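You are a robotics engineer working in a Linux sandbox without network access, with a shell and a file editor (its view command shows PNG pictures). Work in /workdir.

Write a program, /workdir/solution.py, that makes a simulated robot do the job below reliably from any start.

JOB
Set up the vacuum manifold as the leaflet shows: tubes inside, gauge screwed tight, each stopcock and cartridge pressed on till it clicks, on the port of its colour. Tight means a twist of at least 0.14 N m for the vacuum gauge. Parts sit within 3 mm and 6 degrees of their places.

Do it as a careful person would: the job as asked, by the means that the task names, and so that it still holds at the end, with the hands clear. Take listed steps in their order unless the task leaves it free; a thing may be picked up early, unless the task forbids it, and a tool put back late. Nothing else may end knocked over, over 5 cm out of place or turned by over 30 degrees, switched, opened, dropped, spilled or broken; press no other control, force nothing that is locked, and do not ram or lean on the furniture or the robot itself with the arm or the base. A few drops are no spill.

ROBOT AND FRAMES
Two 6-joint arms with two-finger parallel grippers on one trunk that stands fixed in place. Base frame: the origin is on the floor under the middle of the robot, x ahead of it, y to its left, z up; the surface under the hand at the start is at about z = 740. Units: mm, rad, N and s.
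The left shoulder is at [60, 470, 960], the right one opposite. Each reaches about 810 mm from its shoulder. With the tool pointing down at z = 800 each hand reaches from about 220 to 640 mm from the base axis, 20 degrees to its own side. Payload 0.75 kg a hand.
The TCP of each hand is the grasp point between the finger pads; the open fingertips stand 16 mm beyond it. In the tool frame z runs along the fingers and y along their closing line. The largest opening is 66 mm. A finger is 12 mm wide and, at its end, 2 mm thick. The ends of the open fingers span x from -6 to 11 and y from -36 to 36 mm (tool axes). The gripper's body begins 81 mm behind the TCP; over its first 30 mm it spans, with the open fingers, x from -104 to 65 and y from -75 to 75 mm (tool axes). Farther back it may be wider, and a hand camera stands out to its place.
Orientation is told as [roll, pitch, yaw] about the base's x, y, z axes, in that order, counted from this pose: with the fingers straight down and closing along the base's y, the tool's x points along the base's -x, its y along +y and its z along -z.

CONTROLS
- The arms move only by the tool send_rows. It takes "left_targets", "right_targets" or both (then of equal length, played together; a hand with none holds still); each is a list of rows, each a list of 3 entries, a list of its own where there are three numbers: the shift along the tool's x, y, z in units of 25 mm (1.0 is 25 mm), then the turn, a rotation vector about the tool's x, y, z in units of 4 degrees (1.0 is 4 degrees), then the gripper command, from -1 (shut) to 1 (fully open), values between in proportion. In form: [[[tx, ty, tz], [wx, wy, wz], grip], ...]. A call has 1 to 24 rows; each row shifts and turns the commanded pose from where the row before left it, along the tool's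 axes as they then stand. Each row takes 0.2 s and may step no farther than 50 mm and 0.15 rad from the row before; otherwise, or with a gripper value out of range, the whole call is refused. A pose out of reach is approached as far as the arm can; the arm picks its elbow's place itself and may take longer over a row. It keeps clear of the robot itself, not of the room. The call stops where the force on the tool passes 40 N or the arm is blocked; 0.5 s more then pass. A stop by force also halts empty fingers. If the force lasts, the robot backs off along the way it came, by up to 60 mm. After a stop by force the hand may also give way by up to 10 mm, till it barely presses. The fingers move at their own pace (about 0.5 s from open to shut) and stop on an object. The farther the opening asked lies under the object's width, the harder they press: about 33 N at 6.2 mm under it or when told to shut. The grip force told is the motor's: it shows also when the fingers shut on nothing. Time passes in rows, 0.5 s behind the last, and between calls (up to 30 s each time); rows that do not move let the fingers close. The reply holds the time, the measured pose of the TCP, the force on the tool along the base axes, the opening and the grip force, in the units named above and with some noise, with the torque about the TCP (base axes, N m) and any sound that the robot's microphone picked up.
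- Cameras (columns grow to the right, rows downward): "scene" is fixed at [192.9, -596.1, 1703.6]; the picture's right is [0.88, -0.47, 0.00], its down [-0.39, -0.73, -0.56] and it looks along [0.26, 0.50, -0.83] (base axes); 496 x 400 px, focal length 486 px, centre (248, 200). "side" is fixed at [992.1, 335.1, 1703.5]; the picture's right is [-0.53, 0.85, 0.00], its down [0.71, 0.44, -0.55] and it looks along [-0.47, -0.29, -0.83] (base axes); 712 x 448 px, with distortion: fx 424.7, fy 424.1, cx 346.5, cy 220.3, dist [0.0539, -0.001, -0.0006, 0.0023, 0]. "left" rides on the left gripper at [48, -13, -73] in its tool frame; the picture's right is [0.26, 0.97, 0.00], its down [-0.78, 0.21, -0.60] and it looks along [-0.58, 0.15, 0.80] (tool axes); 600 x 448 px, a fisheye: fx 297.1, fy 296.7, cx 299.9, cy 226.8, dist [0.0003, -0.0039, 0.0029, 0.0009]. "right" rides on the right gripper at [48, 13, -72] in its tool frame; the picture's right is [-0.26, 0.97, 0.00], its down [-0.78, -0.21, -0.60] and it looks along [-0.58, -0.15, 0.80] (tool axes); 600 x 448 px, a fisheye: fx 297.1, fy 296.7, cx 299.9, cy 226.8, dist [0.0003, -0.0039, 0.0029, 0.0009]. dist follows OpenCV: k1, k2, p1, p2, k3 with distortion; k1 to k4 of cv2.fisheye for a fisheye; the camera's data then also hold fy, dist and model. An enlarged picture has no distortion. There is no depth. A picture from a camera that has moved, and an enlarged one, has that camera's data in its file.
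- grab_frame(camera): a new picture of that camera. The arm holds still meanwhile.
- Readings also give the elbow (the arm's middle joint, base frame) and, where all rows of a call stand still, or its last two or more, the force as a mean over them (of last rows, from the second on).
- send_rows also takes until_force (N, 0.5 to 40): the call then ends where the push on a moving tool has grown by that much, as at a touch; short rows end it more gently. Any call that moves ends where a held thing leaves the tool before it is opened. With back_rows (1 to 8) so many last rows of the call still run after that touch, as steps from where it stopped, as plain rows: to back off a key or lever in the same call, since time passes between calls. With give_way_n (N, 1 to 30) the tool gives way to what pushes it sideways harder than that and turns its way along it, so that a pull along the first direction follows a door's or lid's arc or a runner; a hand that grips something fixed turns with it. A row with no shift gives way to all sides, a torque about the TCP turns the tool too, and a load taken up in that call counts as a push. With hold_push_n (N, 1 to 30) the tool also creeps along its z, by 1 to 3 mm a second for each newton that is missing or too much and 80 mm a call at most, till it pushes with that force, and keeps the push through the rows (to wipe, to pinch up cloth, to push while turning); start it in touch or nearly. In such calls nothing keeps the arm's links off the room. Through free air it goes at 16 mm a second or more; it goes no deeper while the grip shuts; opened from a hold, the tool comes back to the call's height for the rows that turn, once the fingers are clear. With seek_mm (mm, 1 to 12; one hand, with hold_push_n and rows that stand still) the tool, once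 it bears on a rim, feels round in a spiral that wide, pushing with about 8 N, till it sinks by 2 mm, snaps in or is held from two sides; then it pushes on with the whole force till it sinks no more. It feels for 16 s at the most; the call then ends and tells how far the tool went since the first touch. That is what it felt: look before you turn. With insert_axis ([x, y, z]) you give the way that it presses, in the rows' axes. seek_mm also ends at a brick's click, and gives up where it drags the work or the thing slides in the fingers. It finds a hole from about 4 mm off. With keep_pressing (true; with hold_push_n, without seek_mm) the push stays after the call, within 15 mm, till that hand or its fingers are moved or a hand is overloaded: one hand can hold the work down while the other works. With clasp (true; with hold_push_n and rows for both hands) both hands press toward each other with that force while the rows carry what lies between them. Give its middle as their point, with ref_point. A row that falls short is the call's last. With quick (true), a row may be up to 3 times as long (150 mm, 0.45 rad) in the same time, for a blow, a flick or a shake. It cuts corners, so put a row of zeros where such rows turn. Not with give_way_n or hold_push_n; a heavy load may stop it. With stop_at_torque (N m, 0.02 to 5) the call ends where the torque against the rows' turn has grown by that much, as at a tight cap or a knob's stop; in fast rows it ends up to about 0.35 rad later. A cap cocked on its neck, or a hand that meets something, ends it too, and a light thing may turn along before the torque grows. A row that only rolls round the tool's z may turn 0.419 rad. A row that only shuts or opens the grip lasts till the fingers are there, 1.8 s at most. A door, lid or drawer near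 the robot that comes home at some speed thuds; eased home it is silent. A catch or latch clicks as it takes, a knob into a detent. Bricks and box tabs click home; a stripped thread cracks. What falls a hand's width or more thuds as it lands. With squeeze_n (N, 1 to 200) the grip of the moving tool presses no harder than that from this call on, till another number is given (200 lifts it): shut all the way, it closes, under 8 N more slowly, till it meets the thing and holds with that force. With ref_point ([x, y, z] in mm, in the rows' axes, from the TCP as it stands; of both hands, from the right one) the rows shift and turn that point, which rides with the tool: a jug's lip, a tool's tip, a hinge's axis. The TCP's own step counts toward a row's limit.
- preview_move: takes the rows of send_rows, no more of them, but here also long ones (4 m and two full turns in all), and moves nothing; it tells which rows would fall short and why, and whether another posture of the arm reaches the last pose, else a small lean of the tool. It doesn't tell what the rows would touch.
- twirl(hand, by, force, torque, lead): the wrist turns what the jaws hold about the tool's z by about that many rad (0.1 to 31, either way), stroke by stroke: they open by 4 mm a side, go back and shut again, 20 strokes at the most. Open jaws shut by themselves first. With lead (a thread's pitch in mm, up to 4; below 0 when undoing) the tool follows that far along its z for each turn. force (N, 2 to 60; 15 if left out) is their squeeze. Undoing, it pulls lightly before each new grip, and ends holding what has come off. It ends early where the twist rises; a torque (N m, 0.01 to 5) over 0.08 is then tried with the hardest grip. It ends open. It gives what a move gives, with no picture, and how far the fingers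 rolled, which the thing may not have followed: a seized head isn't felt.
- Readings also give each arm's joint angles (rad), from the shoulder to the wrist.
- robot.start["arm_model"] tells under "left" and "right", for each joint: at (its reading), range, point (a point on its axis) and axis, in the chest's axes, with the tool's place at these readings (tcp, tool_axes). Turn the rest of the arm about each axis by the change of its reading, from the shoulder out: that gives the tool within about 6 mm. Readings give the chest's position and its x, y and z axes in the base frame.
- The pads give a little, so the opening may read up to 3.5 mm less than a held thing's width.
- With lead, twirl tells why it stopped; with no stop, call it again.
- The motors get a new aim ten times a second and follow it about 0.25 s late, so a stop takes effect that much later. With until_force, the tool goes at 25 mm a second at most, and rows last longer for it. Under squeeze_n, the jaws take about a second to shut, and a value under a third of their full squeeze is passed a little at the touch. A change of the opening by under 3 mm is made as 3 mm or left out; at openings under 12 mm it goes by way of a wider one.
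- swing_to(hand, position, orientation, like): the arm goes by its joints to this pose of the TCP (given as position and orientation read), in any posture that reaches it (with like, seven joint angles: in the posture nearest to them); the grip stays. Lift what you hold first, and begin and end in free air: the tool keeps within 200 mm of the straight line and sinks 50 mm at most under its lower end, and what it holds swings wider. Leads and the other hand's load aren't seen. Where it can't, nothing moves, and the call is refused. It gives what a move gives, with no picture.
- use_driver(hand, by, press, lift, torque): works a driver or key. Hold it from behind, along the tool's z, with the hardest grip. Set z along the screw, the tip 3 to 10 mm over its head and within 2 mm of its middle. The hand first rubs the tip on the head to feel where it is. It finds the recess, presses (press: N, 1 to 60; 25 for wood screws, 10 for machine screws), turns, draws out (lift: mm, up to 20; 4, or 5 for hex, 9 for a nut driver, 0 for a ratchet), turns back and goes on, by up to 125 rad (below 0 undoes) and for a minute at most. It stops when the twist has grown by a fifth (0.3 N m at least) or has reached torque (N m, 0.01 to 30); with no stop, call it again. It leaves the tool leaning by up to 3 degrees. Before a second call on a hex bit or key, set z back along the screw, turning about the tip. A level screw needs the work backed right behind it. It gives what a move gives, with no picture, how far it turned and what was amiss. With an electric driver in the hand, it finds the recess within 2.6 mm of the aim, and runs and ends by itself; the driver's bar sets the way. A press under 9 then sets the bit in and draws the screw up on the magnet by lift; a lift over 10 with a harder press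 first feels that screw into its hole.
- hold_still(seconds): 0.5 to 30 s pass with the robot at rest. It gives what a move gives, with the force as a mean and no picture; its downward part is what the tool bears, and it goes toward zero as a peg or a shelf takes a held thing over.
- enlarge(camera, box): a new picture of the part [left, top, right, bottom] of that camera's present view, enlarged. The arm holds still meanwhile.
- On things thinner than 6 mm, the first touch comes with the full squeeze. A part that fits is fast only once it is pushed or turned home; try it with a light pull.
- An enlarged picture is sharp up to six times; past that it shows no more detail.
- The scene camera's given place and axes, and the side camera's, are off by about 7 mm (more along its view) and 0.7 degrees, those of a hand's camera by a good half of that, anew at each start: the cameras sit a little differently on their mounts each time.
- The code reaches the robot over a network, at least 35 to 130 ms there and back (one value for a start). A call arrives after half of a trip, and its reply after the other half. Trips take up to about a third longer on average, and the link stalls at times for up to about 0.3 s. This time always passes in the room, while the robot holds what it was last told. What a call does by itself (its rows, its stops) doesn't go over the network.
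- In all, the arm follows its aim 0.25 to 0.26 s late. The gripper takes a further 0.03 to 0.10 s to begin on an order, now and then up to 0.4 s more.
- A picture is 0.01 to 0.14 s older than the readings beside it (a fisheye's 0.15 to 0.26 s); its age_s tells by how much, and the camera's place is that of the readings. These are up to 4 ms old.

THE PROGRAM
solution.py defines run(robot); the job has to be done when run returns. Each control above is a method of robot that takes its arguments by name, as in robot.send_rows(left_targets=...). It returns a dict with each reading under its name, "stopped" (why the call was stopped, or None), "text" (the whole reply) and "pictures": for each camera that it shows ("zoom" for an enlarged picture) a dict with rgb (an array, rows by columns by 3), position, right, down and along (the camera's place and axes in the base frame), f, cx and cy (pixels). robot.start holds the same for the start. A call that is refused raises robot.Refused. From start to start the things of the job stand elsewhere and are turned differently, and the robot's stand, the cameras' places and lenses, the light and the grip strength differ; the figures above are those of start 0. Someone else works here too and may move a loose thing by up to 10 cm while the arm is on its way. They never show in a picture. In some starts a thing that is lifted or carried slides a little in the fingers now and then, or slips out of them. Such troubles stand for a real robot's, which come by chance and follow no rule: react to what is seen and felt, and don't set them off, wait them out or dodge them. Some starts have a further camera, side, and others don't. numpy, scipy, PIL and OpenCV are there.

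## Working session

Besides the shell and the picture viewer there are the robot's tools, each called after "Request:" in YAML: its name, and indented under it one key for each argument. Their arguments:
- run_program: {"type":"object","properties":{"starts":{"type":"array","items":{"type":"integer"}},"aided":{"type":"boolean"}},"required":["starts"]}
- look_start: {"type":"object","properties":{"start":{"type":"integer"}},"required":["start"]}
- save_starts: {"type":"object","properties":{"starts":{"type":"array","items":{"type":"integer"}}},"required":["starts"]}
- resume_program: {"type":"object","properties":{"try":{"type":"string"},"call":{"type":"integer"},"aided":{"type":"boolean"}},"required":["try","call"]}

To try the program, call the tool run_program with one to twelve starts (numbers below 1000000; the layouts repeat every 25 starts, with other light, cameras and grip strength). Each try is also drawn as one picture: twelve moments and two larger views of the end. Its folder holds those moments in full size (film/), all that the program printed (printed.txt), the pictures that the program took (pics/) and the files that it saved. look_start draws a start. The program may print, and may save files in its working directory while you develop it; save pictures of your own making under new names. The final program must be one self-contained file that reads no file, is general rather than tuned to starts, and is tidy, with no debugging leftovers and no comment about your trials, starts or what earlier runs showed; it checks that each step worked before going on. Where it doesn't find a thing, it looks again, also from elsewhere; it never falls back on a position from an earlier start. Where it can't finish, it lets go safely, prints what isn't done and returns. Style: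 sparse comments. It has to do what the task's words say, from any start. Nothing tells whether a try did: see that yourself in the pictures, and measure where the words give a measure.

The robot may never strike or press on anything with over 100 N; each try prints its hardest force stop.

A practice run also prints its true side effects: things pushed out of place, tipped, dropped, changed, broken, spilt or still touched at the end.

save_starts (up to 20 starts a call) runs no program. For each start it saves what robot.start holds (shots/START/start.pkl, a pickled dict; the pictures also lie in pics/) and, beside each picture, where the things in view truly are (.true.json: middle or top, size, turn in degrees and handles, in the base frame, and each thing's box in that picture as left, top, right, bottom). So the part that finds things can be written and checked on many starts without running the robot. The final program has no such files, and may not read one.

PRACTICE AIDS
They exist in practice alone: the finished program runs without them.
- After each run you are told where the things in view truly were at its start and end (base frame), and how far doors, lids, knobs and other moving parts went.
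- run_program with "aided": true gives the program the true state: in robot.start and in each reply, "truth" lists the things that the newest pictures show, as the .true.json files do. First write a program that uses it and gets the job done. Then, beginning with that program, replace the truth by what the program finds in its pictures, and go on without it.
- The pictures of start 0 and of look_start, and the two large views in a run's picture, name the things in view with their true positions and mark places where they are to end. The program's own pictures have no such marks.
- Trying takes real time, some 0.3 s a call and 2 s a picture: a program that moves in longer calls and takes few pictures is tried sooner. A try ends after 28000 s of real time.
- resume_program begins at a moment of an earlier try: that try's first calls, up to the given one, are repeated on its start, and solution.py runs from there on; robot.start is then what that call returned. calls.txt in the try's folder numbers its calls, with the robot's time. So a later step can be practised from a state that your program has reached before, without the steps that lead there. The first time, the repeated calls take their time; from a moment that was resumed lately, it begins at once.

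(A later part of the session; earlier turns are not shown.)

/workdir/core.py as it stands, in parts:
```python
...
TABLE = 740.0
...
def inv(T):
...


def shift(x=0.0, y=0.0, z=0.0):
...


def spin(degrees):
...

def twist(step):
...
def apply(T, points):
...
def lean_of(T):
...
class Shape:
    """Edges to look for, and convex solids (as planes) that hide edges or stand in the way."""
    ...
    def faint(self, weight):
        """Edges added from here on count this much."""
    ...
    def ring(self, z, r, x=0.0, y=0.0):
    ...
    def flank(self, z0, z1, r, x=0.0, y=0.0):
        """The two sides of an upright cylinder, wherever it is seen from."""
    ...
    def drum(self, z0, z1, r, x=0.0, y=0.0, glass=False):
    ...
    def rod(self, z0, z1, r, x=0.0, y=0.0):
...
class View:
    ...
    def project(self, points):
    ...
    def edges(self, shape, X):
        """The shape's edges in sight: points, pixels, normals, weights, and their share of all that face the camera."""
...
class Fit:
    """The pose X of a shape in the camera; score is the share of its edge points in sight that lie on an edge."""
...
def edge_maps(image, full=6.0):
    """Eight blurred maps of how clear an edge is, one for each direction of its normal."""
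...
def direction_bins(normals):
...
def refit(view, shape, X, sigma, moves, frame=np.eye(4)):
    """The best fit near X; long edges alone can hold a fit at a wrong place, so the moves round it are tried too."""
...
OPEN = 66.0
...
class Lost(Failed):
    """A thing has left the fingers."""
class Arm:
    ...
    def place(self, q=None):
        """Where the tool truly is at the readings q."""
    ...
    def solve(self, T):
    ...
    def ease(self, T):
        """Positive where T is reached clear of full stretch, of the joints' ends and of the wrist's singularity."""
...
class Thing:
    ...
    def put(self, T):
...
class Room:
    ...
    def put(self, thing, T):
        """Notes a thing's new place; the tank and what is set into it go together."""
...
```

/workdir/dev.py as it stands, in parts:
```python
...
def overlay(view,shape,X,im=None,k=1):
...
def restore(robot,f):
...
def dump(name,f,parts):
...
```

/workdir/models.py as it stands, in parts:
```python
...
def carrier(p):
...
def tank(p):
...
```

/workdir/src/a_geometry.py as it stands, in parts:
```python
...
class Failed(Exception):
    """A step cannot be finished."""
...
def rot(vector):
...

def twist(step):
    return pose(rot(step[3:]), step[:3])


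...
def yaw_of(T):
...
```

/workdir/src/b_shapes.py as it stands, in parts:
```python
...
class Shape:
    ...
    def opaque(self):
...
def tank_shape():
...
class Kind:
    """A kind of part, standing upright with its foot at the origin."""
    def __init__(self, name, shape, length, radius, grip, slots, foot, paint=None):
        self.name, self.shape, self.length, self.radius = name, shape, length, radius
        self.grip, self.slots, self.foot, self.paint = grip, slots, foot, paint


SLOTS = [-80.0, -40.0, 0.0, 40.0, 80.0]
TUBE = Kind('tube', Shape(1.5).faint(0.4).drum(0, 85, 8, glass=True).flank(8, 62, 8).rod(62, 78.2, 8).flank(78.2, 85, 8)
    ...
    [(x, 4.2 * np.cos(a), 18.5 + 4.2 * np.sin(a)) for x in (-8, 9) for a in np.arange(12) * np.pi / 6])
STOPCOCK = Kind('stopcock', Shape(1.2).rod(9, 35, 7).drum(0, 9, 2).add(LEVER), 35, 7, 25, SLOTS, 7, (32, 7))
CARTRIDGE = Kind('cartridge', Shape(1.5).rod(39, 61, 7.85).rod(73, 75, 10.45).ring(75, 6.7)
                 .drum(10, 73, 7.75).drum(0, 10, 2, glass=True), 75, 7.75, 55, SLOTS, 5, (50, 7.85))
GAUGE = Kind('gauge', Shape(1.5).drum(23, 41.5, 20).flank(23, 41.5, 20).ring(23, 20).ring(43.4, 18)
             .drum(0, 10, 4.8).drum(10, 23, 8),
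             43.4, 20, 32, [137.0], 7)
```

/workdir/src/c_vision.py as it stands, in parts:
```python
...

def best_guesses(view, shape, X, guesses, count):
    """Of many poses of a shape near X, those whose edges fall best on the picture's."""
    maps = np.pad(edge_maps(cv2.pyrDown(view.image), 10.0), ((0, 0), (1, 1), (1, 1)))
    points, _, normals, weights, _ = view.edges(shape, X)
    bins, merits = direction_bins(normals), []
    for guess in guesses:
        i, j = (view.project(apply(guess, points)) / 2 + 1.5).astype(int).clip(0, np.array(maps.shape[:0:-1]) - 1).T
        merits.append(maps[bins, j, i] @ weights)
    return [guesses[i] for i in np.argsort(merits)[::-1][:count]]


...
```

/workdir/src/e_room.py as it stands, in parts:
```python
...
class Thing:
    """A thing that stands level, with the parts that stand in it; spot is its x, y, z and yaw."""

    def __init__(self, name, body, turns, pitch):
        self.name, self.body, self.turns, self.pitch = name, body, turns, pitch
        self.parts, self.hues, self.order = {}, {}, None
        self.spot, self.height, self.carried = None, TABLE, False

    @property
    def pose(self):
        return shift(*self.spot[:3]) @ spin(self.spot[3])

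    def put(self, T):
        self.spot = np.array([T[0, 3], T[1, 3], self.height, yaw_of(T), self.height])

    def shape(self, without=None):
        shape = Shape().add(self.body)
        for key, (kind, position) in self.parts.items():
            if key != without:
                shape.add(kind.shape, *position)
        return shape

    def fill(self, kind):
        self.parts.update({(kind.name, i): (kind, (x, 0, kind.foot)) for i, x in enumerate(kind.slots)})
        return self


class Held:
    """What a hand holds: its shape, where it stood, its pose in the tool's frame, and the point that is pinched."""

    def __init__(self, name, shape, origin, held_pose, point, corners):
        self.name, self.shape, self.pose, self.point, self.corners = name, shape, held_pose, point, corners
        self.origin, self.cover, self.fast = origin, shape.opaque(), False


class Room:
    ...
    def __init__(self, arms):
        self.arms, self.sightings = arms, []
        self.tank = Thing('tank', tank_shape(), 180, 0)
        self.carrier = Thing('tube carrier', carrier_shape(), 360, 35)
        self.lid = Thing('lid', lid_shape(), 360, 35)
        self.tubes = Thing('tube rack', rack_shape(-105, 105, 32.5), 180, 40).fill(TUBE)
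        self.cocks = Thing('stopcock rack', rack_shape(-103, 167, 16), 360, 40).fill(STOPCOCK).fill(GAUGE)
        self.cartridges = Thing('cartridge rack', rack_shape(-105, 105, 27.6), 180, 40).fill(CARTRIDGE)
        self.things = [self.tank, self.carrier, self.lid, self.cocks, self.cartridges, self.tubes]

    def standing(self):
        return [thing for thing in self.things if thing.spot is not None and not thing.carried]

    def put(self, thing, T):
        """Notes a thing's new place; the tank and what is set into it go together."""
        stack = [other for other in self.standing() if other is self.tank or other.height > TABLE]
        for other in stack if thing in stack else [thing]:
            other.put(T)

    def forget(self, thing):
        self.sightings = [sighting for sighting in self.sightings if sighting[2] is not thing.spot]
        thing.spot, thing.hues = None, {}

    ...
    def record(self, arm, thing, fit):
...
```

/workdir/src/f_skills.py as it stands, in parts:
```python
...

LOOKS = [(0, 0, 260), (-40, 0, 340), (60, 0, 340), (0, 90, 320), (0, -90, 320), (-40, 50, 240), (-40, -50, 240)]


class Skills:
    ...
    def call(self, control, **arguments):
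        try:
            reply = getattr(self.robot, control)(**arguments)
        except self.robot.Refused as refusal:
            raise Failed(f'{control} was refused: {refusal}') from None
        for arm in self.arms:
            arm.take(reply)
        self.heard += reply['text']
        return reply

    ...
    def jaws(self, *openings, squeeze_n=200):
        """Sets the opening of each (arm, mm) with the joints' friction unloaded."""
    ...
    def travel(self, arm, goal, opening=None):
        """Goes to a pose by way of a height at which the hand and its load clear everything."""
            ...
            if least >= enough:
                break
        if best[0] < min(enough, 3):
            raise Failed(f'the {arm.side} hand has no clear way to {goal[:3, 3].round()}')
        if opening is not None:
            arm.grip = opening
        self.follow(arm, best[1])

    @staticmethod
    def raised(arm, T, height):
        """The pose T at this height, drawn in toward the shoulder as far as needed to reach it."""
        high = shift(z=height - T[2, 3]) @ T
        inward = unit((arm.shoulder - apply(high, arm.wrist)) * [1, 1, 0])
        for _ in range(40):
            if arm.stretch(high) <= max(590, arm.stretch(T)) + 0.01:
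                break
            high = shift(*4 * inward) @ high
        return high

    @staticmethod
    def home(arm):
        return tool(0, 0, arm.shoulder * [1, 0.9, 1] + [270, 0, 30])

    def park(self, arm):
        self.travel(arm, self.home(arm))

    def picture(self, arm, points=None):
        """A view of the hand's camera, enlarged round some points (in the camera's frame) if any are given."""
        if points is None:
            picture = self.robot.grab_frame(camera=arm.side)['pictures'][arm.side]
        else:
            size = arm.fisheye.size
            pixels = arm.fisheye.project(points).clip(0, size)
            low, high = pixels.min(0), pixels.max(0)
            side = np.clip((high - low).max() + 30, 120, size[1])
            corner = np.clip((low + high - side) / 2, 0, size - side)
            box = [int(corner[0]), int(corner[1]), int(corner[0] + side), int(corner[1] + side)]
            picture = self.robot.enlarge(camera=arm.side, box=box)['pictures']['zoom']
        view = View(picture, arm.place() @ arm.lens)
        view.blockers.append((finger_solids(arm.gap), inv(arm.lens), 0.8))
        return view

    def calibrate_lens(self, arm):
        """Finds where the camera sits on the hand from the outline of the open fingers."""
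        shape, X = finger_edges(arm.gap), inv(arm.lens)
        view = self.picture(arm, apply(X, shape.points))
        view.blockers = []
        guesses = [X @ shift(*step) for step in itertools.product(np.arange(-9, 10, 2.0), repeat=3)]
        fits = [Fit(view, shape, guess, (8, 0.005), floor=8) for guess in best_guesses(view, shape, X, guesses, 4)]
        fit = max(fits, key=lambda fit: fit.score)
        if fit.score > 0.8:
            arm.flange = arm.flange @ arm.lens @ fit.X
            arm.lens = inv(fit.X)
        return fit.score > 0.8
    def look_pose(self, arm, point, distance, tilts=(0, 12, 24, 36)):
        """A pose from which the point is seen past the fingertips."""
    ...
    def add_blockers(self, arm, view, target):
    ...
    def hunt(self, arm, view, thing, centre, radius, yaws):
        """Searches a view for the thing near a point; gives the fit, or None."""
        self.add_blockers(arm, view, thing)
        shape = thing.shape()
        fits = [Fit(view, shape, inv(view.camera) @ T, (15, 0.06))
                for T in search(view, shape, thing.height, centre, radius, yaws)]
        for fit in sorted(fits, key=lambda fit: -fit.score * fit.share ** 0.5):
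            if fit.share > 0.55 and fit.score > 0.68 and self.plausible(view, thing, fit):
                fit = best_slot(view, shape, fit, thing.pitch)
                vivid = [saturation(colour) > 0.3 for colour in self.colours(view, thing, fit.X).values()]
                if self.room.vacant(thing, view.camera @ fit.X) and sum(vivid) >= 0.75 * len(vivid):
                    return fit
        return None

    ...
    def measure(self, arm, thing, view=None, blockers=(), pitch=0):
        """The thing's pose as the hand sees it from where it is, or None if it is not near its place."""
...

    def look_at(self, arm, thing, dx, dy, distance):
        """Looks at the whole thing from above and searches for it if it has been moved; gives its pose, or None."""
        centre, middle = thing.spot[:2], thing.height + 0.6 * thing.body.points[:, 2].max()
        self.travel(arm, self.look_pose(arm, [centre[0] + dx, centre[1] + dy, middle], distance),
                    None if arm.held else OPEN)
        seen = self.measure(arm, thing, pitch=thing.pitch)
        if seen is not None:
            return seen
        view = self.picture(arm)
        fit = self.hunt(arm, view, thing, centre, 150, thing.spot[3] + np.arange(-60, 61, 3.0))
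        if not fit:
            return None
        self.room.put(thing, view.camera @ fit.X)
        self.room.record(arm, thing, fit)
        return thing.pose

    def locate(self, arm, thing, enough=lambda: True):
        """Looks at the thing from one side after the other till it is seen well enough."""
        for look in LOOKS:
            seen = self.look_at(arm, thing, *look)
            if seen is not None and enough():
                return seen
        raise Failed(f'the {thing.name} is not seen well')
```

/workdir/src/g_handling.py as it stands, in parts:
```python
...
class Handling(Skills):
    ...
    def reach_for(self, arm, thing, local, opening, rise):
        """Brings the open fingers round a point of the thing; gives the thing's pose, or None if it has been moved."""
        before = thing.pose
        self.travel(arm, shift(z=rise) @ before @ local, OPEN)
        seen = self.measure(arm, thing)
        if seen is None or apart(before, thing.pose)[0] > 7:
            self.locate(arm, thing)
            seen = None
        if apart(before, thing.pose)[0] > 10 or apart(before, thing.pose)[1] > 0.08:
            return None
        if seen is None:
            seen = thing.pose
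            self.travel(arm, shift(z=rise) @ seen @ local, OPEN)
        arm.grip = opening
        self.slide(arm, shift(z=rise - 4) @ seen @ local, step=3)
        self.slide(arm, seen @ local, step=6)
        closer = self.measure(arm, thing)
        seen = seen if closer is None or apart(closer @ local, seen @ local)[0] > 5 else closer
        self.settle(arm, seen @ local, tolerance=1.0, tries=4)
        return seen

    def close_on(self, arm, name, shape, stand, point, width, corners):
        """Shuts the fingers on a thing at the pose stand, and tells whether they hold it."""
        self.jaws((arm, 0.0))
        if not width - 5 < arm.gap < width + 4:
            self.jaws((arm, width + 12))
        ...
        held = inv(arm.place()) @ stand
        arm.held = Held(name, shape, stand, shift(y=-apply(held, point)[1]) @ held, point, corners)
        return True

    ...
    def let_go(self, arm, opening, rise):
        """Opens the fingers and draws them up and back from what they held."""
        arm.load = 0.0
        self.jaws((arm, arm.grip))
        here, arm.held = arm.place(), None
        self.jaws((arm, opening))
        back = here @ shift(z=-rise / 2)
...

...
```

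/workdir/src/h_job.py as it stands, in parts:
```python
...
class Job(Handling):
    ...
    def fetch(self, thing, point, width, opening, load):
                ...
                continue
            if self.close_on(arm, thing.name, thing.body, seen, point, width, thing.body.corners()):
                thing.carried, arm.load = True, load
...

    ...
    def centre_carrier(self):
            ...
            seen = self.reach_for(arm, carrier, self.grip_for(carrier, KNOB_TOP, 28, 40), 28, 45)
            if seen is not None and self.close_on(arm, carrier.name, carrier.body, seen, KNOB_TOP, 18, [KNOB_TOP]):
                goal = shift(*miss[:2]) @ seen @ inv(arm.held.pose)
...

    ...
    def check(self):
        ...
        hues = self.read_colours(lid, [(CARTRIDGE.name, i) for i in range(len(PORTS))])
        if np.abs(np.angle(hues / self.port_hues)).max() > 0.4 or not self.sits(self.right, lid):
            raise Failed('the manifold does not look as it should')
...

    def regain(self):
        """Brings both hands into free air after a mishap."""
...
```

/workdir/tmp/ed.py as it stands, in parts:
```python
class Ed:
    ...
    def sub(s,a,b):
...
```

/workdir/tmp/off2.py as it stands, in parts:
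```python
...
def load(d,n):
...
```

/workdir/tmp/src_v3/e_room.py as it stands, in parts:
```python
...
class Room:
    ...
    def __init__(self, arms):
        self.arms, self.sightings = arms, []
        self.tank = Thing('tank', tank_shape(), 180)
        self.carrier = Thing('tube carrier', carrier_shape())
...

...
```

View /workdir/tmp/a.png

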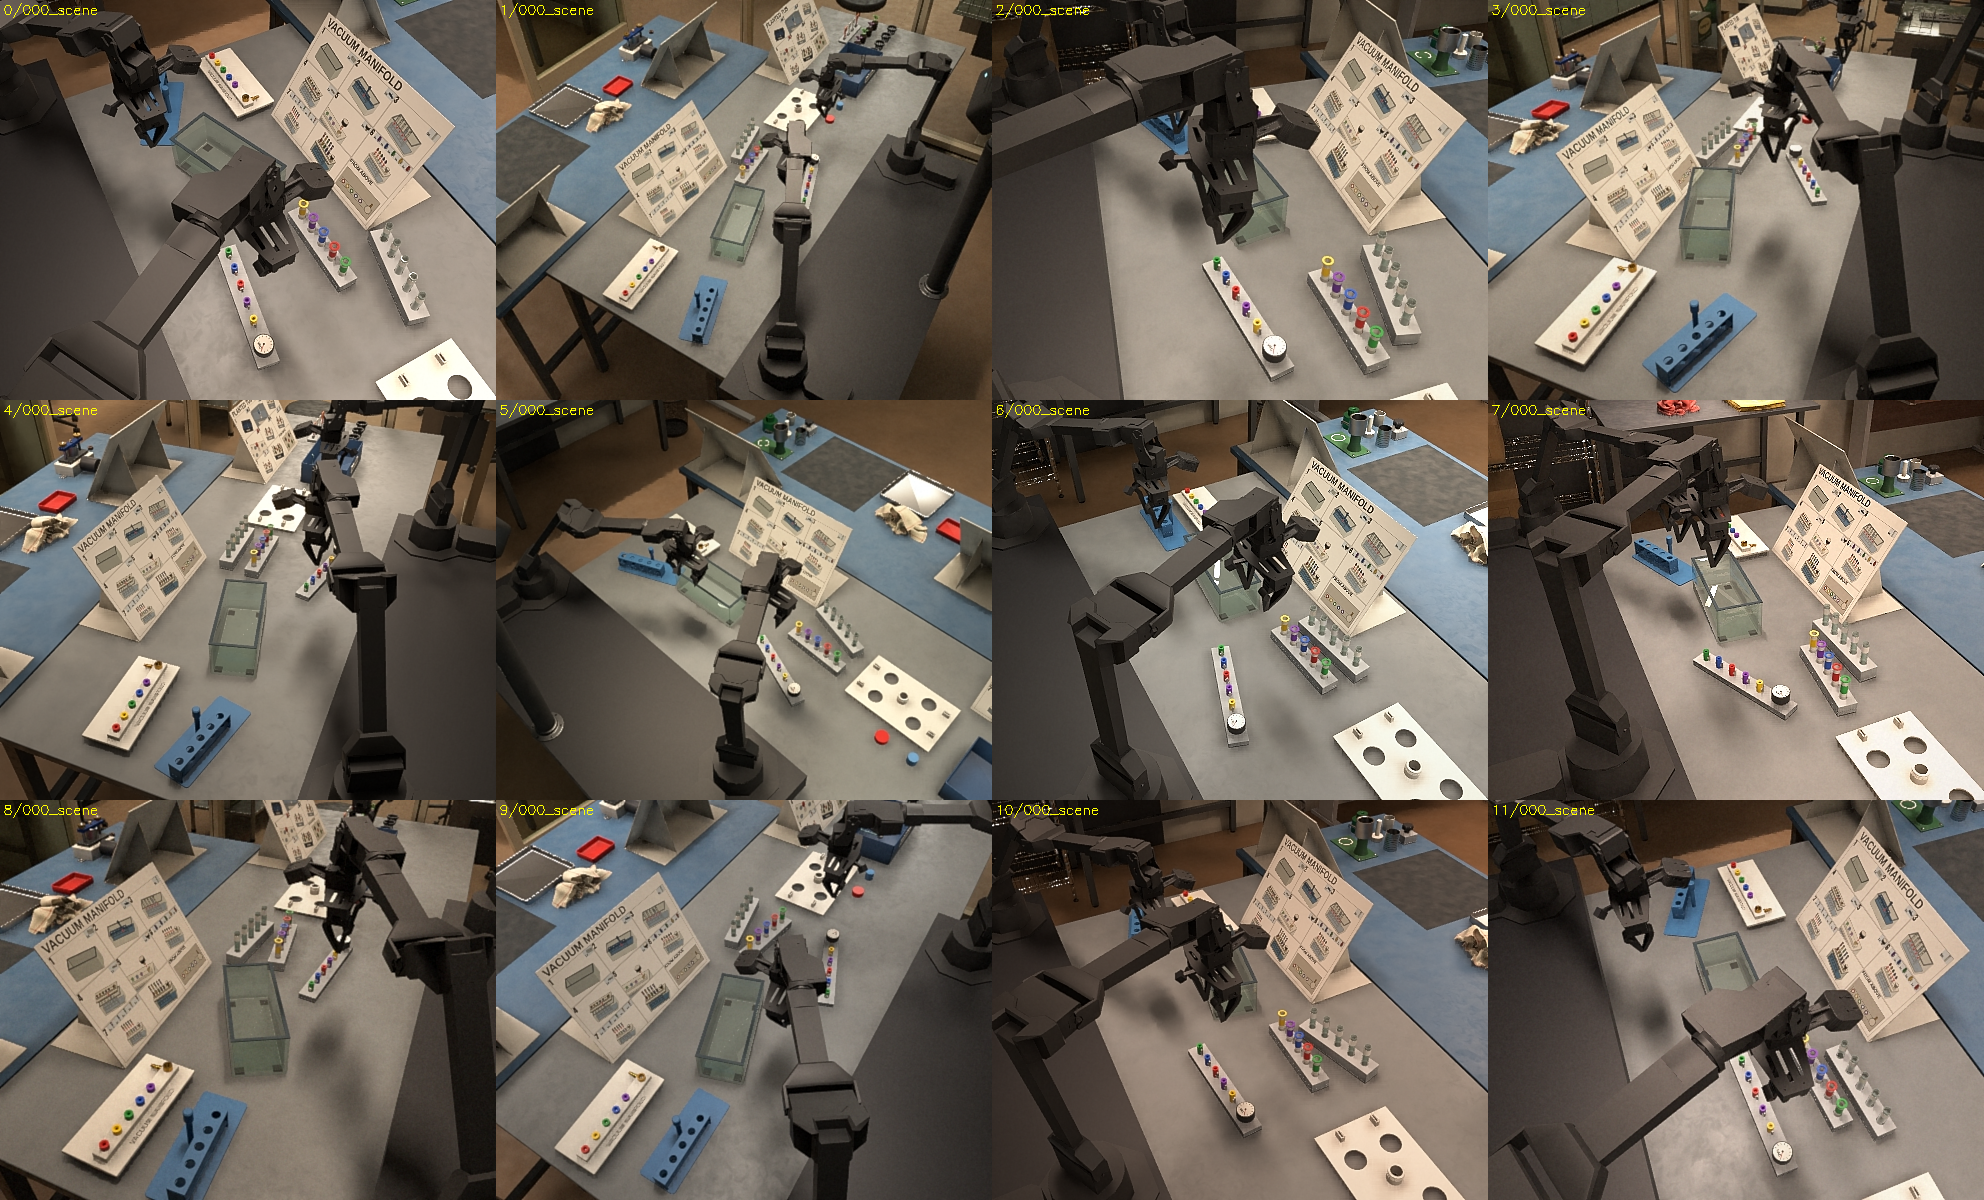

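```bash
cd /workdir && cp -r src tmp/src_v4 && PYTHONPATH=tmp python3 - <<'E'
from ed import Ed
Ed('src/b_shapes.py').sub("SLOTS, 7, (32, 7))","SLOTS, 7, (33, 5.5))")
Ed('src/h_job.py').sub(".max() > 0.4 or not self.sits",".max() > 0.6 or not self.sits")
Ed('src/f_skills.py').sub("""        self.room.put(thing, view.camera @ fit.X)
        self.room.record(arm, thing, fit)
        return thing.pose

    def locate""","""        before = thing.pose
        self.room.put(thing, view.camera @ fit.X)
        seen = self.measure(arm, thing)
        if seen is None:
            self.room.put(thing, before)
        return seen

    def locate""")
Ed('src/g_handling.py').sub("""        arm.load = 0.0
        self.jaws((arm, arm.grip))
        here, arm.held = arm.place(), None
""","""        arm.load, arm.held = 0.0, None
        self.jaws((arm, arm.grip))
        here = arm.place()
""")
E
./build.sh; cat > solution.py <<'E'
import sys; sys.path.insert(0,'/workdir')
from dev import *
def run(robot):
    job=restore(robot,'/workdir/runs/030_start52/ck_retry296.pkl')
    job.regain(); arm=job.right
    os.makedirs('pk',exist_ok=True)
    for i,(p,d,t) in enumerate([((420,-380,TABLE),300,(0,)),((435,-462,760),200,(0,)),((435,-462,760),150,(45,))]):
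        job.travel(arm,job.look_pose(arm,p,d,t),OPEN)
        for j,v in enumerate([job.picture(arm),job.picture(arm,apply(inv(arm.place()@arm.lens),np.array([435,-462,760])+25*np.array(list(itertools.product((-1,1),repeat=3)))))]):
            cv2.imwrite(f'v{i}{j}.png',v.rgb[...,::-1]); pickle.dump(v,open(f'pk/v{i}{j}.pkl','wb'))
E
```

```text
(no output)
```

Request:
resume_program:
  try: "030_start52"
  call: 296
  aided: true

```text
start 52: the program ran to its end; ended at 630 s after 15 calls; force stops 0; side effects: none; picture: runs/031_start52/film.png
truly, at the start (base frame, mm): manifold tank middle [473.0, 26.0, 793.0], turned -81.0 degrees; tube carrier middle [389.0, 352.0, 786.0], turned -68.0 degrees; manifold lid middle [635.0, 360.0, 763.0], turned -90.0 degrees; collection tube middle [690.0, -227.0, 787.0], turned -101.0 degrees; collection tube middle [682.0, -266.0, 787.0], turned -101.0 degrees; collection tube middle [674.0, -306.0, 787.0], turned -101.0 degrees; collection tube middle [666.0, -345.0, 787.0], turned -101.0 degrees; collection tube middle [658.0, -384.0, 787.0], turned -101.0 degrees; red stopcock middle [396.0, -243.0, 764.0], turned -79.0 degrees; red cartridge middle [575.0, -374.0, 782.0], turned -85.0 degrees; yellow stopcock middle [411.0, -321.0, 764.0], turned -79.0 degrees; yellow cartridge middle [566.0, -255.0, 782.0], turned -85.0 degrees; green stopcock middle [381.0, -164.0, 764.0], turned -79.0 degrees; green cartridge middle [579.0, -414.0, 782.0], turned -85.0 degrees; blue stopcock middle [388.0, -204.0, 764.0], turned -79.0 degrees; blue cartridge middle [572.0, -334.0, 782.0], turned -85.0 degrees
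truly, at the end (base frame, mm): manifold tank middle [341.0, 24.0, 793.0], turned -74.0 degrees; tube carrier middle [341.0, 24.0, 794.0], turned -74.0 degrees; manifold lid middle [341.0, 25.0, 855.0], turned -74.0 degrees; collection tube middle [338.0, -18.0, 794.0], turned 7.0 degrees; collection tube middle [328.0, 15.0, 794.0], turned -104.0 degrees; collection tube middle [318.0, 49.0, 794.0], turned -104.0 degrees; collection tube middle [308.0, 82.0, 794.0], turned -13.0 degrees; collection tube middle [298.0, 115.0, 794.0], turned 37.0 degrees; red stopcock middle [396.0, -243.0, 764.0], turned -79.0 degrees; red cartridge middle [575.0, -374.0, 782.0], turned -85.0 degrees; yellow stopcock middle [411.0, -321.0, 764.0], turned -79.0 degrees; yellow cartridge middle [566.0, -255.0, 782.0], turned -85.0 degrees; green stopcock middle [381.0, -164.0, 764.0], turned -79.0 degrees; green cartridge middle [579.0, -414.0, 782.0], turned -85.0 degrees; blue stopcock middle [388.0, -204.0, 764.0], turned -79.0 degrees; blue cartridge middle [572.0, -334.0, 782.0], turned -85.0 degrees
[ WARN:0@269.020] global loadsave.cpp:1063 imwrite_ Unsupported depth image for selected encoder is fallbacked to CV_8U.
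```

```bash
cd /workdir && python3 mont.py runs/031_start52/v00.png runs/031_start52/v01.png runs/031_start52/v11.png runs/031_start52/v21.png -o tmp/a.png -c 2 -s 520
```

```text
(no output)
```

View /workdir/tmp/a.png

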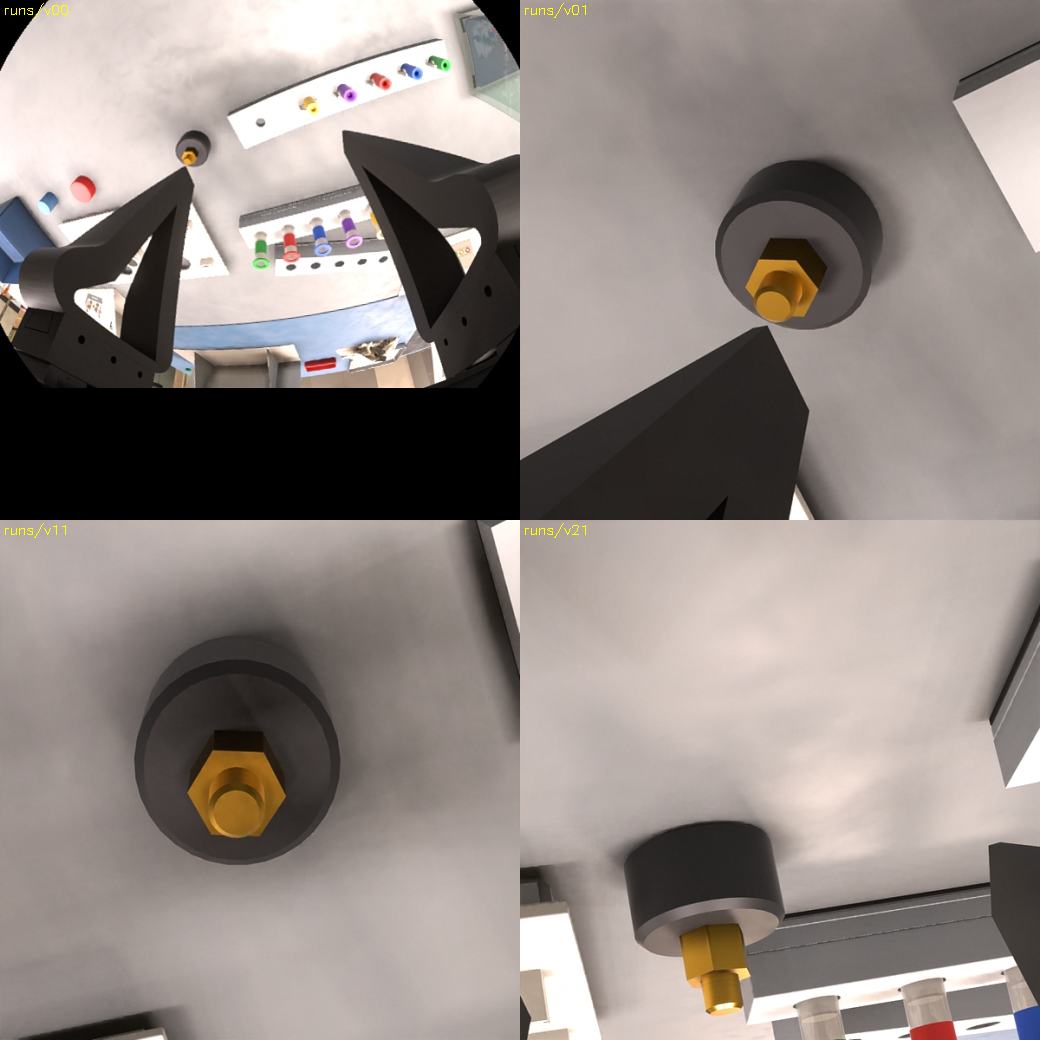

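```bash
cd /workdir && cat > tmp/g1.py <<'E'
import sys; sys.path.insert(0,'/workdir')
from dev import *
import time
def scan(view, shape, poses, count=10, reach=28):
    back, found = inv(view.camera), []
    maps = np.pad(edge_maps(view.image, 10.0), ((0, 0), (reach, reach), (reach, reach)))
    for T in poses:
        _, pixels, normals, weights, share = view.edges(shape, back @ T)
        if share > 0.5 and len(pixels) > 10:
            marks = list(zip(weights, direction_bins(normals), pixels.round().astype(int)))[::len(pixels) // 80 + 1]
            total = sum(w * maps[k, j:j + 2 * reach + 1:2, i:i + 2 * reach + 1:2] for w, k, (i, j) in marks)
            here, *beside = view.project(apply(back, T[:3, 3] + np.eye(3, k=-1)))
            step = 2 * np.array(np.unravel_index(total.argmax(), total.shape))[::-1] - reach
            found.append((total.max() / len(marks)**.5, shift(*np.linalg.solve((beside - here).T, step)) @ T))
    return sorted(found,key=lambda f:-f[0])[:count]
def gauge(a=21.4,b=10,r=8.2,s=4.7):
    return Shape(1.5).rod(23,41.5,20).ring(43.4,18).drum(21.4,43.4,18).faint(0.5).ring(a,18).flank(b,a,r).drum(b,a,8).ring(b,r).rod(0.8,b,s)
G=gauge()
v=pickle.load(open('runs/031_start52/pk/v00.pkl','rb'))
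poses=[]
for x,y in itertools.product(range(-150,151,50),repeat=2):
    for lean,hs in ((0,[0]),(180,[0]),(90,range(0,360,24)),(57,range(0,360,24))):
        for h in hs:
            R=spin(h)@twist([0,0,0,0,np.radians(lean),0])@shift(z=-32)
            poses.append(shift(420+x,-380+y,TABLE-apply(R,G.points)[:,2].min())@R)
t=time.time(); F=scan(v,G,poses,14); print(len(poses),time.time()-t)
for m,T in F:
    f=Fit(v,G,inv(v.camera)@T,(10,.2),(7,5,4,3,3),frame=shift(z=32)); U=v.camera@f.X
    print('%.2f'%m,apply(T,[0,0,32]),'%.0f'%lean_of(T),'->',apply(U,[0,0,32]),'%.0f'%lean_of(U),'%.2f %d %.2f'%(f.score,f.count,f.share))
    if m==F[0][0]: best=U
ims=[]
for n in ('01','11','21'):
    v=pickle.load(open(f'runs/031_start52/pk/v{n}.pkl','rb'))
    f=refit(v,G,inv(v.camera)@best,(8,.15),[range(-12,13,3),range(-12,13,3),[0],[0],[0],[0]],shift(z=32)); U=v.camera@f.X
    print(n,apply(U,[0,0,32]),'%.1f'%lean_of(U),'%.2f %d %.2f'%(f.score,f.count,f.share)); ims.append(overlay(v,G,f.X))
cv2.imwrite('tmp/a.png',np.hstack([cv2.resize(i,(450,450)) for i in ims]))
E
python3 tmp/g1.py
```

```text
1568 2.2947380542755127
3.34 [ 420.1 -455.8  771.2] 0 -> [ 423.2 -458.9  765. ] 5 0.43 32 0.97
2.83 [ 425.5 -462.   761.7] 57 -> [ 427.7 -465.4  753.7] 51 0.64 49 0.98
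2.66 [ 424.7 -463.8  761.7] 57 -> [ 427.8 -465.4  753.6] 51 0.61 45 0.98
2.61 [ 424.1 -458.7  761.7] 57 -> [ 425.4 -464.   756.6] 62 0.52 39 0.99
2.61 [ 425.1 -463.7  761.7] 57 -> [ 426.7 -465.1  755.6] 50 0.68 46 0.98
2.55 [ 426.  -459.8  761.7] 57 -> [ 427.7 -465.7  753.6] 51 0.72 49 0.98
2.47 [ 424.3 -459.   761.7] 57 -> [ 426.6 -464.1  756.5] 59 0.67 55 0.99
2.43 [ 425.4 -463.2  761.7] 57 -> [ 425.7 -462.3  760.9] 57 0.46 34 0.97
2.39 [ 428.1 -468.3  751.4] 180 -> [ 429.5 -467.5  748.3] 178 0.79 89 0.98
2.33 [ 425.9 -460.1  761.7] 57 -> [ 426.1 -462.1  760.3] 56 0.46 33 0.97
2.26 [ 423.4 -459.6  761.7] 57 -> [ 426.3 -463.5  756.9] 57 0.60 50 0.99
2.19 [ 418.8 -458.   771.2] 0 -> [ 421.9 -461.7  763.5] 5 0.48 35 0.97
2.12 [ 423.5 -459.2  760. ] 90 -> [ 423.5 -462.3  757.7] 86 0.45 42 0.95
2.05 [ 469.7 -503.8  761.7] 57 -> [ 469.7 -503.8  761.7] 57 0.00 0 0.00
01 [ 429.1 -466.7  749.3] 0.6 0.91 186 0.98
11 [ 422.8 -464.9  766.6] 0.4 0.40 84 1.00
21 [ 417.9 -468.2  764.3] 4.8 0.14 31 1.00
```

View /workdir/tmp/a.png

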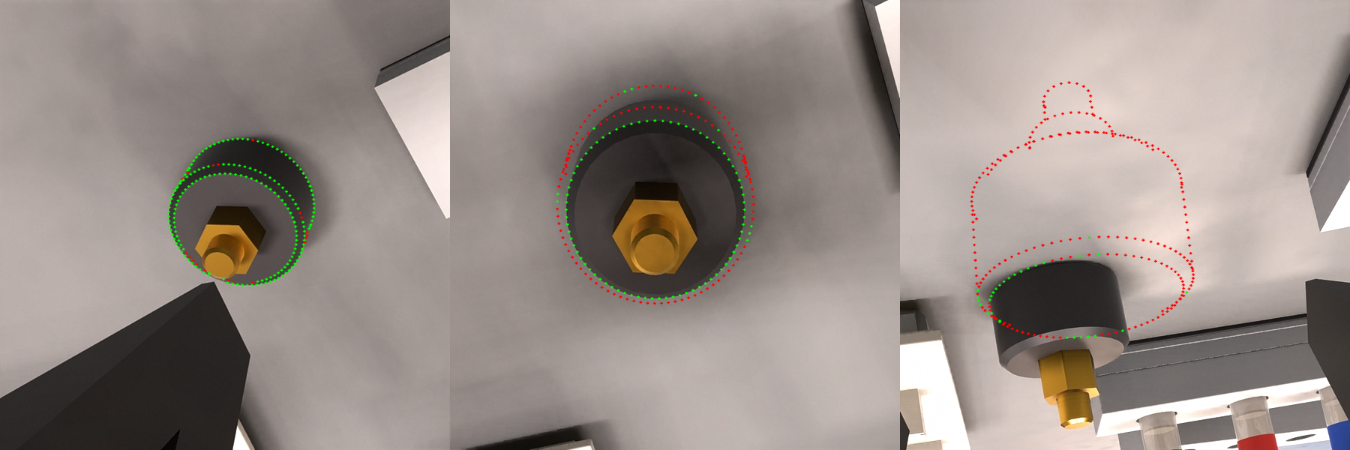

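```bash
cd /workdir && PYTHONPATH=tmp python3 - <<'E'
from ed import Ed
Ed('src/a_geometry.py').sub('''def twist(step):''','''def tip(degrees):
    return pose(rot([0, np.radians(degrees), 0]), [0, 0, 0])


def twist(step):''')
e=Ed('src/b_shapes.py')
e.sub('''GAUGE = Kind('gauge', Shape(1.5).drum(23, 41.5, 20).flank(23, 41.5, 20).ring(23, 20).ring(43.4, 18)
             .drum(0, 10, 4.8).drum(10, 23, 8),
             43.4, 20, 32, [137.0], 7)''','''GAUGE = Kind('gauge', Shape(1.5).rod(23, 41.5, 20).ring(43.4, 18).drum(21.4, 43.4, 18).faint(0.5).ring(21.4, 18)
             .flank(10, 21.4, 8.2).drum(10, 21.4, 8).ring(10, 8.2).rod(0.8, 10, 4.7), 43.4, 20, 32, [137.0], 7)''')
e.sub('''        self.grip, self.slots, self.foot, self.paint = grip, slots, foot, paint
''','''        self.grip, self.slots, self.foot, self.paint = grip, slots, foot, paint
        self.point = 0.0, 0.0, grip
        self.corners = np.vstack([Shape(6).ring(z, radius).points for z in np.linspace(0, length, 8)])
''')
e=Ed('src/c_vision.py')
e.sub('''def best_guesses(''','''def scan(view, shape, poses, count=24, reach=28):
    """Slides each of many poses in the room level; gives those whose edges then fall best on the picture's."""
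    back, found = inv(view.camera), []
    size = np.ptp(shape.points, axis=0).max() * view.focal[0] / np.linalg.norm((back @ poses[len(poses) // 2])[:3, 3])
    scale = min(90 / size, 1)
    maps = edge_maps(cv2.resize(view.image, None, fx=scale, fy=scale, interpolation=cv2.INTER_AREA), 10.0)
    maps = np.pad(maps, ((0, 0), (reach, reach), (reach, reach)))
    for T in poses:
        _, pixels, normals, weights, share = view.edges(shape, back @ T)
        if share > 0.5 and len(pixels) > 10:
            marks = list(zip(weights, direction_bins(normals), (pixels * scale).astype(int)))[::len(pixels) // 80 + 1]
            total = sum(weight * maps[k, j:j + 2 * reach + 1:2, i:i + 2 * reach + 1:2] for weight, k, (i, j) in marks)
            here, *beside = scale * view.project(apply(back, T[:3, 3] + np.eye(3, k=-1)))
            step = 2 * np.array(np.unravel_index(total.argmax(), total.shape))[::-1] - reach
            found.append((total.max() / len(marks) ** 0.8, shift(*np.linalg.solve((beside - here).T, step)) @ T))
    return [T for _, T in sorted(found, key=lambda option: -option[0])[:count]]


def best_guesses(''')
e=Ed('src/e_room.py')
e.sub('''    """A thing that stands level, with the parts that stand in it; spot is its x, y, z and yaw."""

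    def __init__(self, name, body, turns, pitch):
        self.name, self.body, self.turns, self.pitch = name, body, turns, pitch
        self.parts, self.hues, self.order = {}, {}, None
        self.spot, self.height, self.carried = None, TABLE, False

    @property
    def pose(self):
        return shift(*self.spot[:3]) @ spin(self.spot[3])

    def put(self, T):
        self.spot = np.array([T[0, 3], T[1, 3], self.height, yaw_of(T), self.height])
''','''    """A thing with the parts that stand in it; spot is its x, y, z and yaw. It stands level unless it has fallen."""

    def __init__(self, name, body, turns=360, pitch=0):
        self.name, self.body, self.turns, self.pitch = name, body, turns, pitch
        self.parts, self.hues, self.order = {}, {}, None
        self.spot, self.last, self.height, self.carried, self.fallen = None, None, TABLE, False, False
        self.middle = shift(z=(body.points[:, 2].max() + body.points[:, 2].min()) / 2)

    @property
    def pose(self):
        return self.last if self.fallen else shift(*self.spot[:3]) @ spin(self.spot[3])

    def put(self, T):
        self.spot, self.last = np.array([T[0, 3], T[1, 3], self.height, yaw_of(T), self.height]), T

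    def rests(self):
        """The ways in which it may lie turned after a fall."""
        if not self.pitch:
            return [tip(0), tip(180)] + [spin(yaw) @ tip(lean) for yaw in range(0, 360, 12) for lean in (60, 90)]
        tilts = [tip(lean) for lean in (0, -10, 10, -22, 22)] + [spin(90) @ tip(lean) @ spin(-90) for lean in (-20, 20)]
        return [spin(self.spot[3] + yaw) @ tilt for yaw in range(-32, 33, 8) for tilt in tilts]
''')
e.sub('''    """What a hand holds: its shape, where it stood, its pose in the tool's frame, and the point that is pinched."""

    def __init__(self, name, shape, origin, held_pose, point, corners):
        self.name, self.shape, self.pose, self.point, self.corners = name, shape, held_pose, point, corners
        self.origin, self.cover, self.fast = origin, shape.opaque(), False
''','''    """What a hand holds: the thing, where it stood, its pose in the tool's frame, and the point that is pinched."""

    def __init__(self, thing, origin, held_pose, point, corners):
        self.thing, self.name, self.shape = thing, thing.name, thing.body
        self.pose, self.point, self.corners = held_pose, point, corners
        self.origin, self.last, self.cover, self.fast = origin, origin, thing.body.opaque(), False
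''')
e.sub("Thing('tank', tank_shape(), 180, 0)","Thing('tank', tank_shape(), 180)")
e.sub('''        self.things = [self.tank, self.carrier, self.lid, self.cocks, self.cartridges, self.tubes]

    def standing(self):
        return [thing for thing in self.things if thing.spot is not None and not thing.carried]
''','''        self.things = [self.tank, self.carrier, self.lid, self.cocks, self.cartridges, self.tubes]
        self.part = None  # the part that is out of its rack and not yet in its place

    def standing(self):
        things = self.things + [self.part] * bool(self.part and self.part.fallen)
        return [thing for thing in things if thing.spot is not None and not thing.carried]

    def lying(self, thing, places):
        """Poses in which a fallen thing may lie at these places: on the table, or in or on the tank."""
        turns = [R @ inv(thing.middle) for R in thing.rests()]
        lows = [apply(R, thing.body.points)[:, 2].min() for R in turns]
        return [shift(x, y, TABLE + support - low) @ R for x, y in places for R, low in zip(turns, lows) for support in
                ((5, 45, 85, 120) if (np.abs(apply(inv(self.tank.pose), [x, y, 0])[:2]) < [150, 80]).all() else [0])]
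''')
e=Ed('src/f_skills.py')
e.sub('''                for arm in self.arms:
                    if arm.held and arm.grip == 0 and arm.gap < 4:
                        raise Lost(f'the {arm.held.name} has slipped out of the fingers')
''','''                for arm in filter(lambda arm: arm.held, self.arms):
                    leaving = arm in rows and 'left the tool' in (reply['stopped'] or '')
                    if leaving or arm.gap >= 4:
                        arm.held.last = arm.place() @ arm.held.pose
                    if leaving or arm.gap < 4:
                        arm.held.lost = True
                        raise Lost(f'the {arm.held.name} has slipped out of the fingers')
''')
e.sub('''        self.add_blockers(arm, view, thing)
        view.blockers += blockers
        moves = [range(-15, 16, 3), range(-15, 16, 3), [0], [0], [0], (-0.05, 0, 0.05)]
''','''        self.add_blockers(arm, view, thing)
        view.blockers += blockers
        if thing.fallen:
            return self.measure_fallen(view, thing)
        moves = [range(-15, 16, 3), range(-15, 16, 3), [0], [0], [0], (-0.05, 0, 0.05)]
''')
e.sub('''    def look_at(self, arm''','''    @staticmethod
    def measure_fallen(view, thing):
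        upright = inv(thing.pose) @ shift(*(thing.pose @ thing.middle)[:3, 3])
        moves = [range(-10, 11, 2), range(-10, 11, 2), (-6, 0, 6), [0], [0], [0]]
        fit = refit(view, thing.body, inv(view.camera) @ thing.pose, (6, 0.07), moves, upright)
        if fit.score < 0.66 or fit.count < 30:
            return None
        thing.put(view.camera @ fit.X)
        return thing.pose

    def fit_fallen(self, arm, view, thing, places):
        """Fits of a fallen thing round these places, the best first."""
        guesses = scan(view, thing.body, self.room.lying(thing, places))
        self.add_blockers(arm, view, thing)
        fits = [Fit(view, thing.body, inv(view.camera) @ T, (10, 0.2), frame=thing.middle) for T in guesses]
        return sorted((fit for fit in fits if fit.share > 0.4), key=lambda fit: (0.45 - fit.score) * fit.total)

    def find_fallen(self, arm, thing):
        """Searches round the place of the fall, and looks closely at the likeliest finds; gives the thing's pose."""
        tiles = np.array(list(itertools.product(range(-150, 151, 50), repeat=2)))
        for centre in (thing.pose @ thing.middle)[:2, 3] + SWEEP:
            look = self.look_pose(arm, [*centre, TABLE + 50], 270)
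            if arm.ease(look) < 0:
                continue
            self.travel(arm, look, OPEN)
            view, seen = self.picture(arm), []
            for fit in self.fit_fallen(arm, view, thing, centre + tiles):
                place = (view.camera @ fit.X @ thing.middle)[:2, 3]
                if fit.score > 0.5 and len(seen) < 3 and all(np.linalg.norm(place - other) > 25 for other in seen):
                    seen.append(place)
                    close = self.picture(arm, apply(fit.X, thing.body.points))
                    fits = self.fit_fallen(arm, close, thing, [place])
                    if fits and fits[0].score > 0.7 and fits[0].count > 60:
                        thing.put(close.camera @ fits[0].X)
                        return thing.pose
        raise Failed(f'the {thing.name} is not found after its fall')

    def look_at(self, arm''')
e.sub('''        for look in LOOKS:
            seen''','''        if thing.fallen:
            return self.find_fallen(arm, thing)
        for look in LOOKS:
            seen''')
e.sub('''(-40, -50, 240)]
''','''(-40, -50, 240)]
SWEEP = [(0, 0), (-90, 0), (90, 0), (0, -120), (0, 120), (-160, -200), (-160, 200), (160, -200), (160, 200)]
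''')
Ed('src/e_room.py').sub('''        self.origin, self.last, self.cover, self.fast = origin, origin, thing.body.opaque(), False
''','''        self.origin, self.last, self.cover, self.fast, self.lost = origin, origin, thing.body.opaque(), False, False
''')
e=Ed('src/g_handling.py')
e.sub('''    def close_on(self, arm, name, shape, stand, point, width, corners):''','''    def close_on(self, arm, thing, stand, point, width, corners):''')
e.sub('''        arm.held = Held(name, shape, stand, shift(y=-apply(held, point)[1]) @ held, point, corners)
''','''        arm.held = Held(thing, stand, shift(y=-apply(held, point)[1]) @ held, point, corners)
''')
e=Ed('src/h_job.py')
e.sub("self.close_on(arm, thing.name, thing.body, seen, point","self.close_on(arm, thing, seen, point")
e.sub("self.close_on(arm, carrier.name, carrier.body, seen,","self.close_on(arm, carrier, seen,")
E
grep -n "def \|^class " src/g_handling.py
```

```text
7:def pinch(heading, tilt, point):
12:class Handling(Skills):
16:    def merits(arm, poses, opening, rise, clearance):
26:    def reach_for(self, arm, thing, local, opening, rise):
47:    def close_on(self, arm, thing, stand, point, width, corners):
57:    def rise(self, arm, height, step=8.0):
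61:    def back_off(self, arm):
67:    def inspect(self, arm, view=None):
83:    def present(self, arm, thing, seat, heights):
103:    def align(self, arm, goal, height, tolerance=1.0):
106:    def height_over(self, arm, goal):
109:    def lower(self, arm, goal, height, push=0.0, step=4.0):
115:    def let_go(self, arm, opening, rise):
124:    def put_back(self, arm):
```

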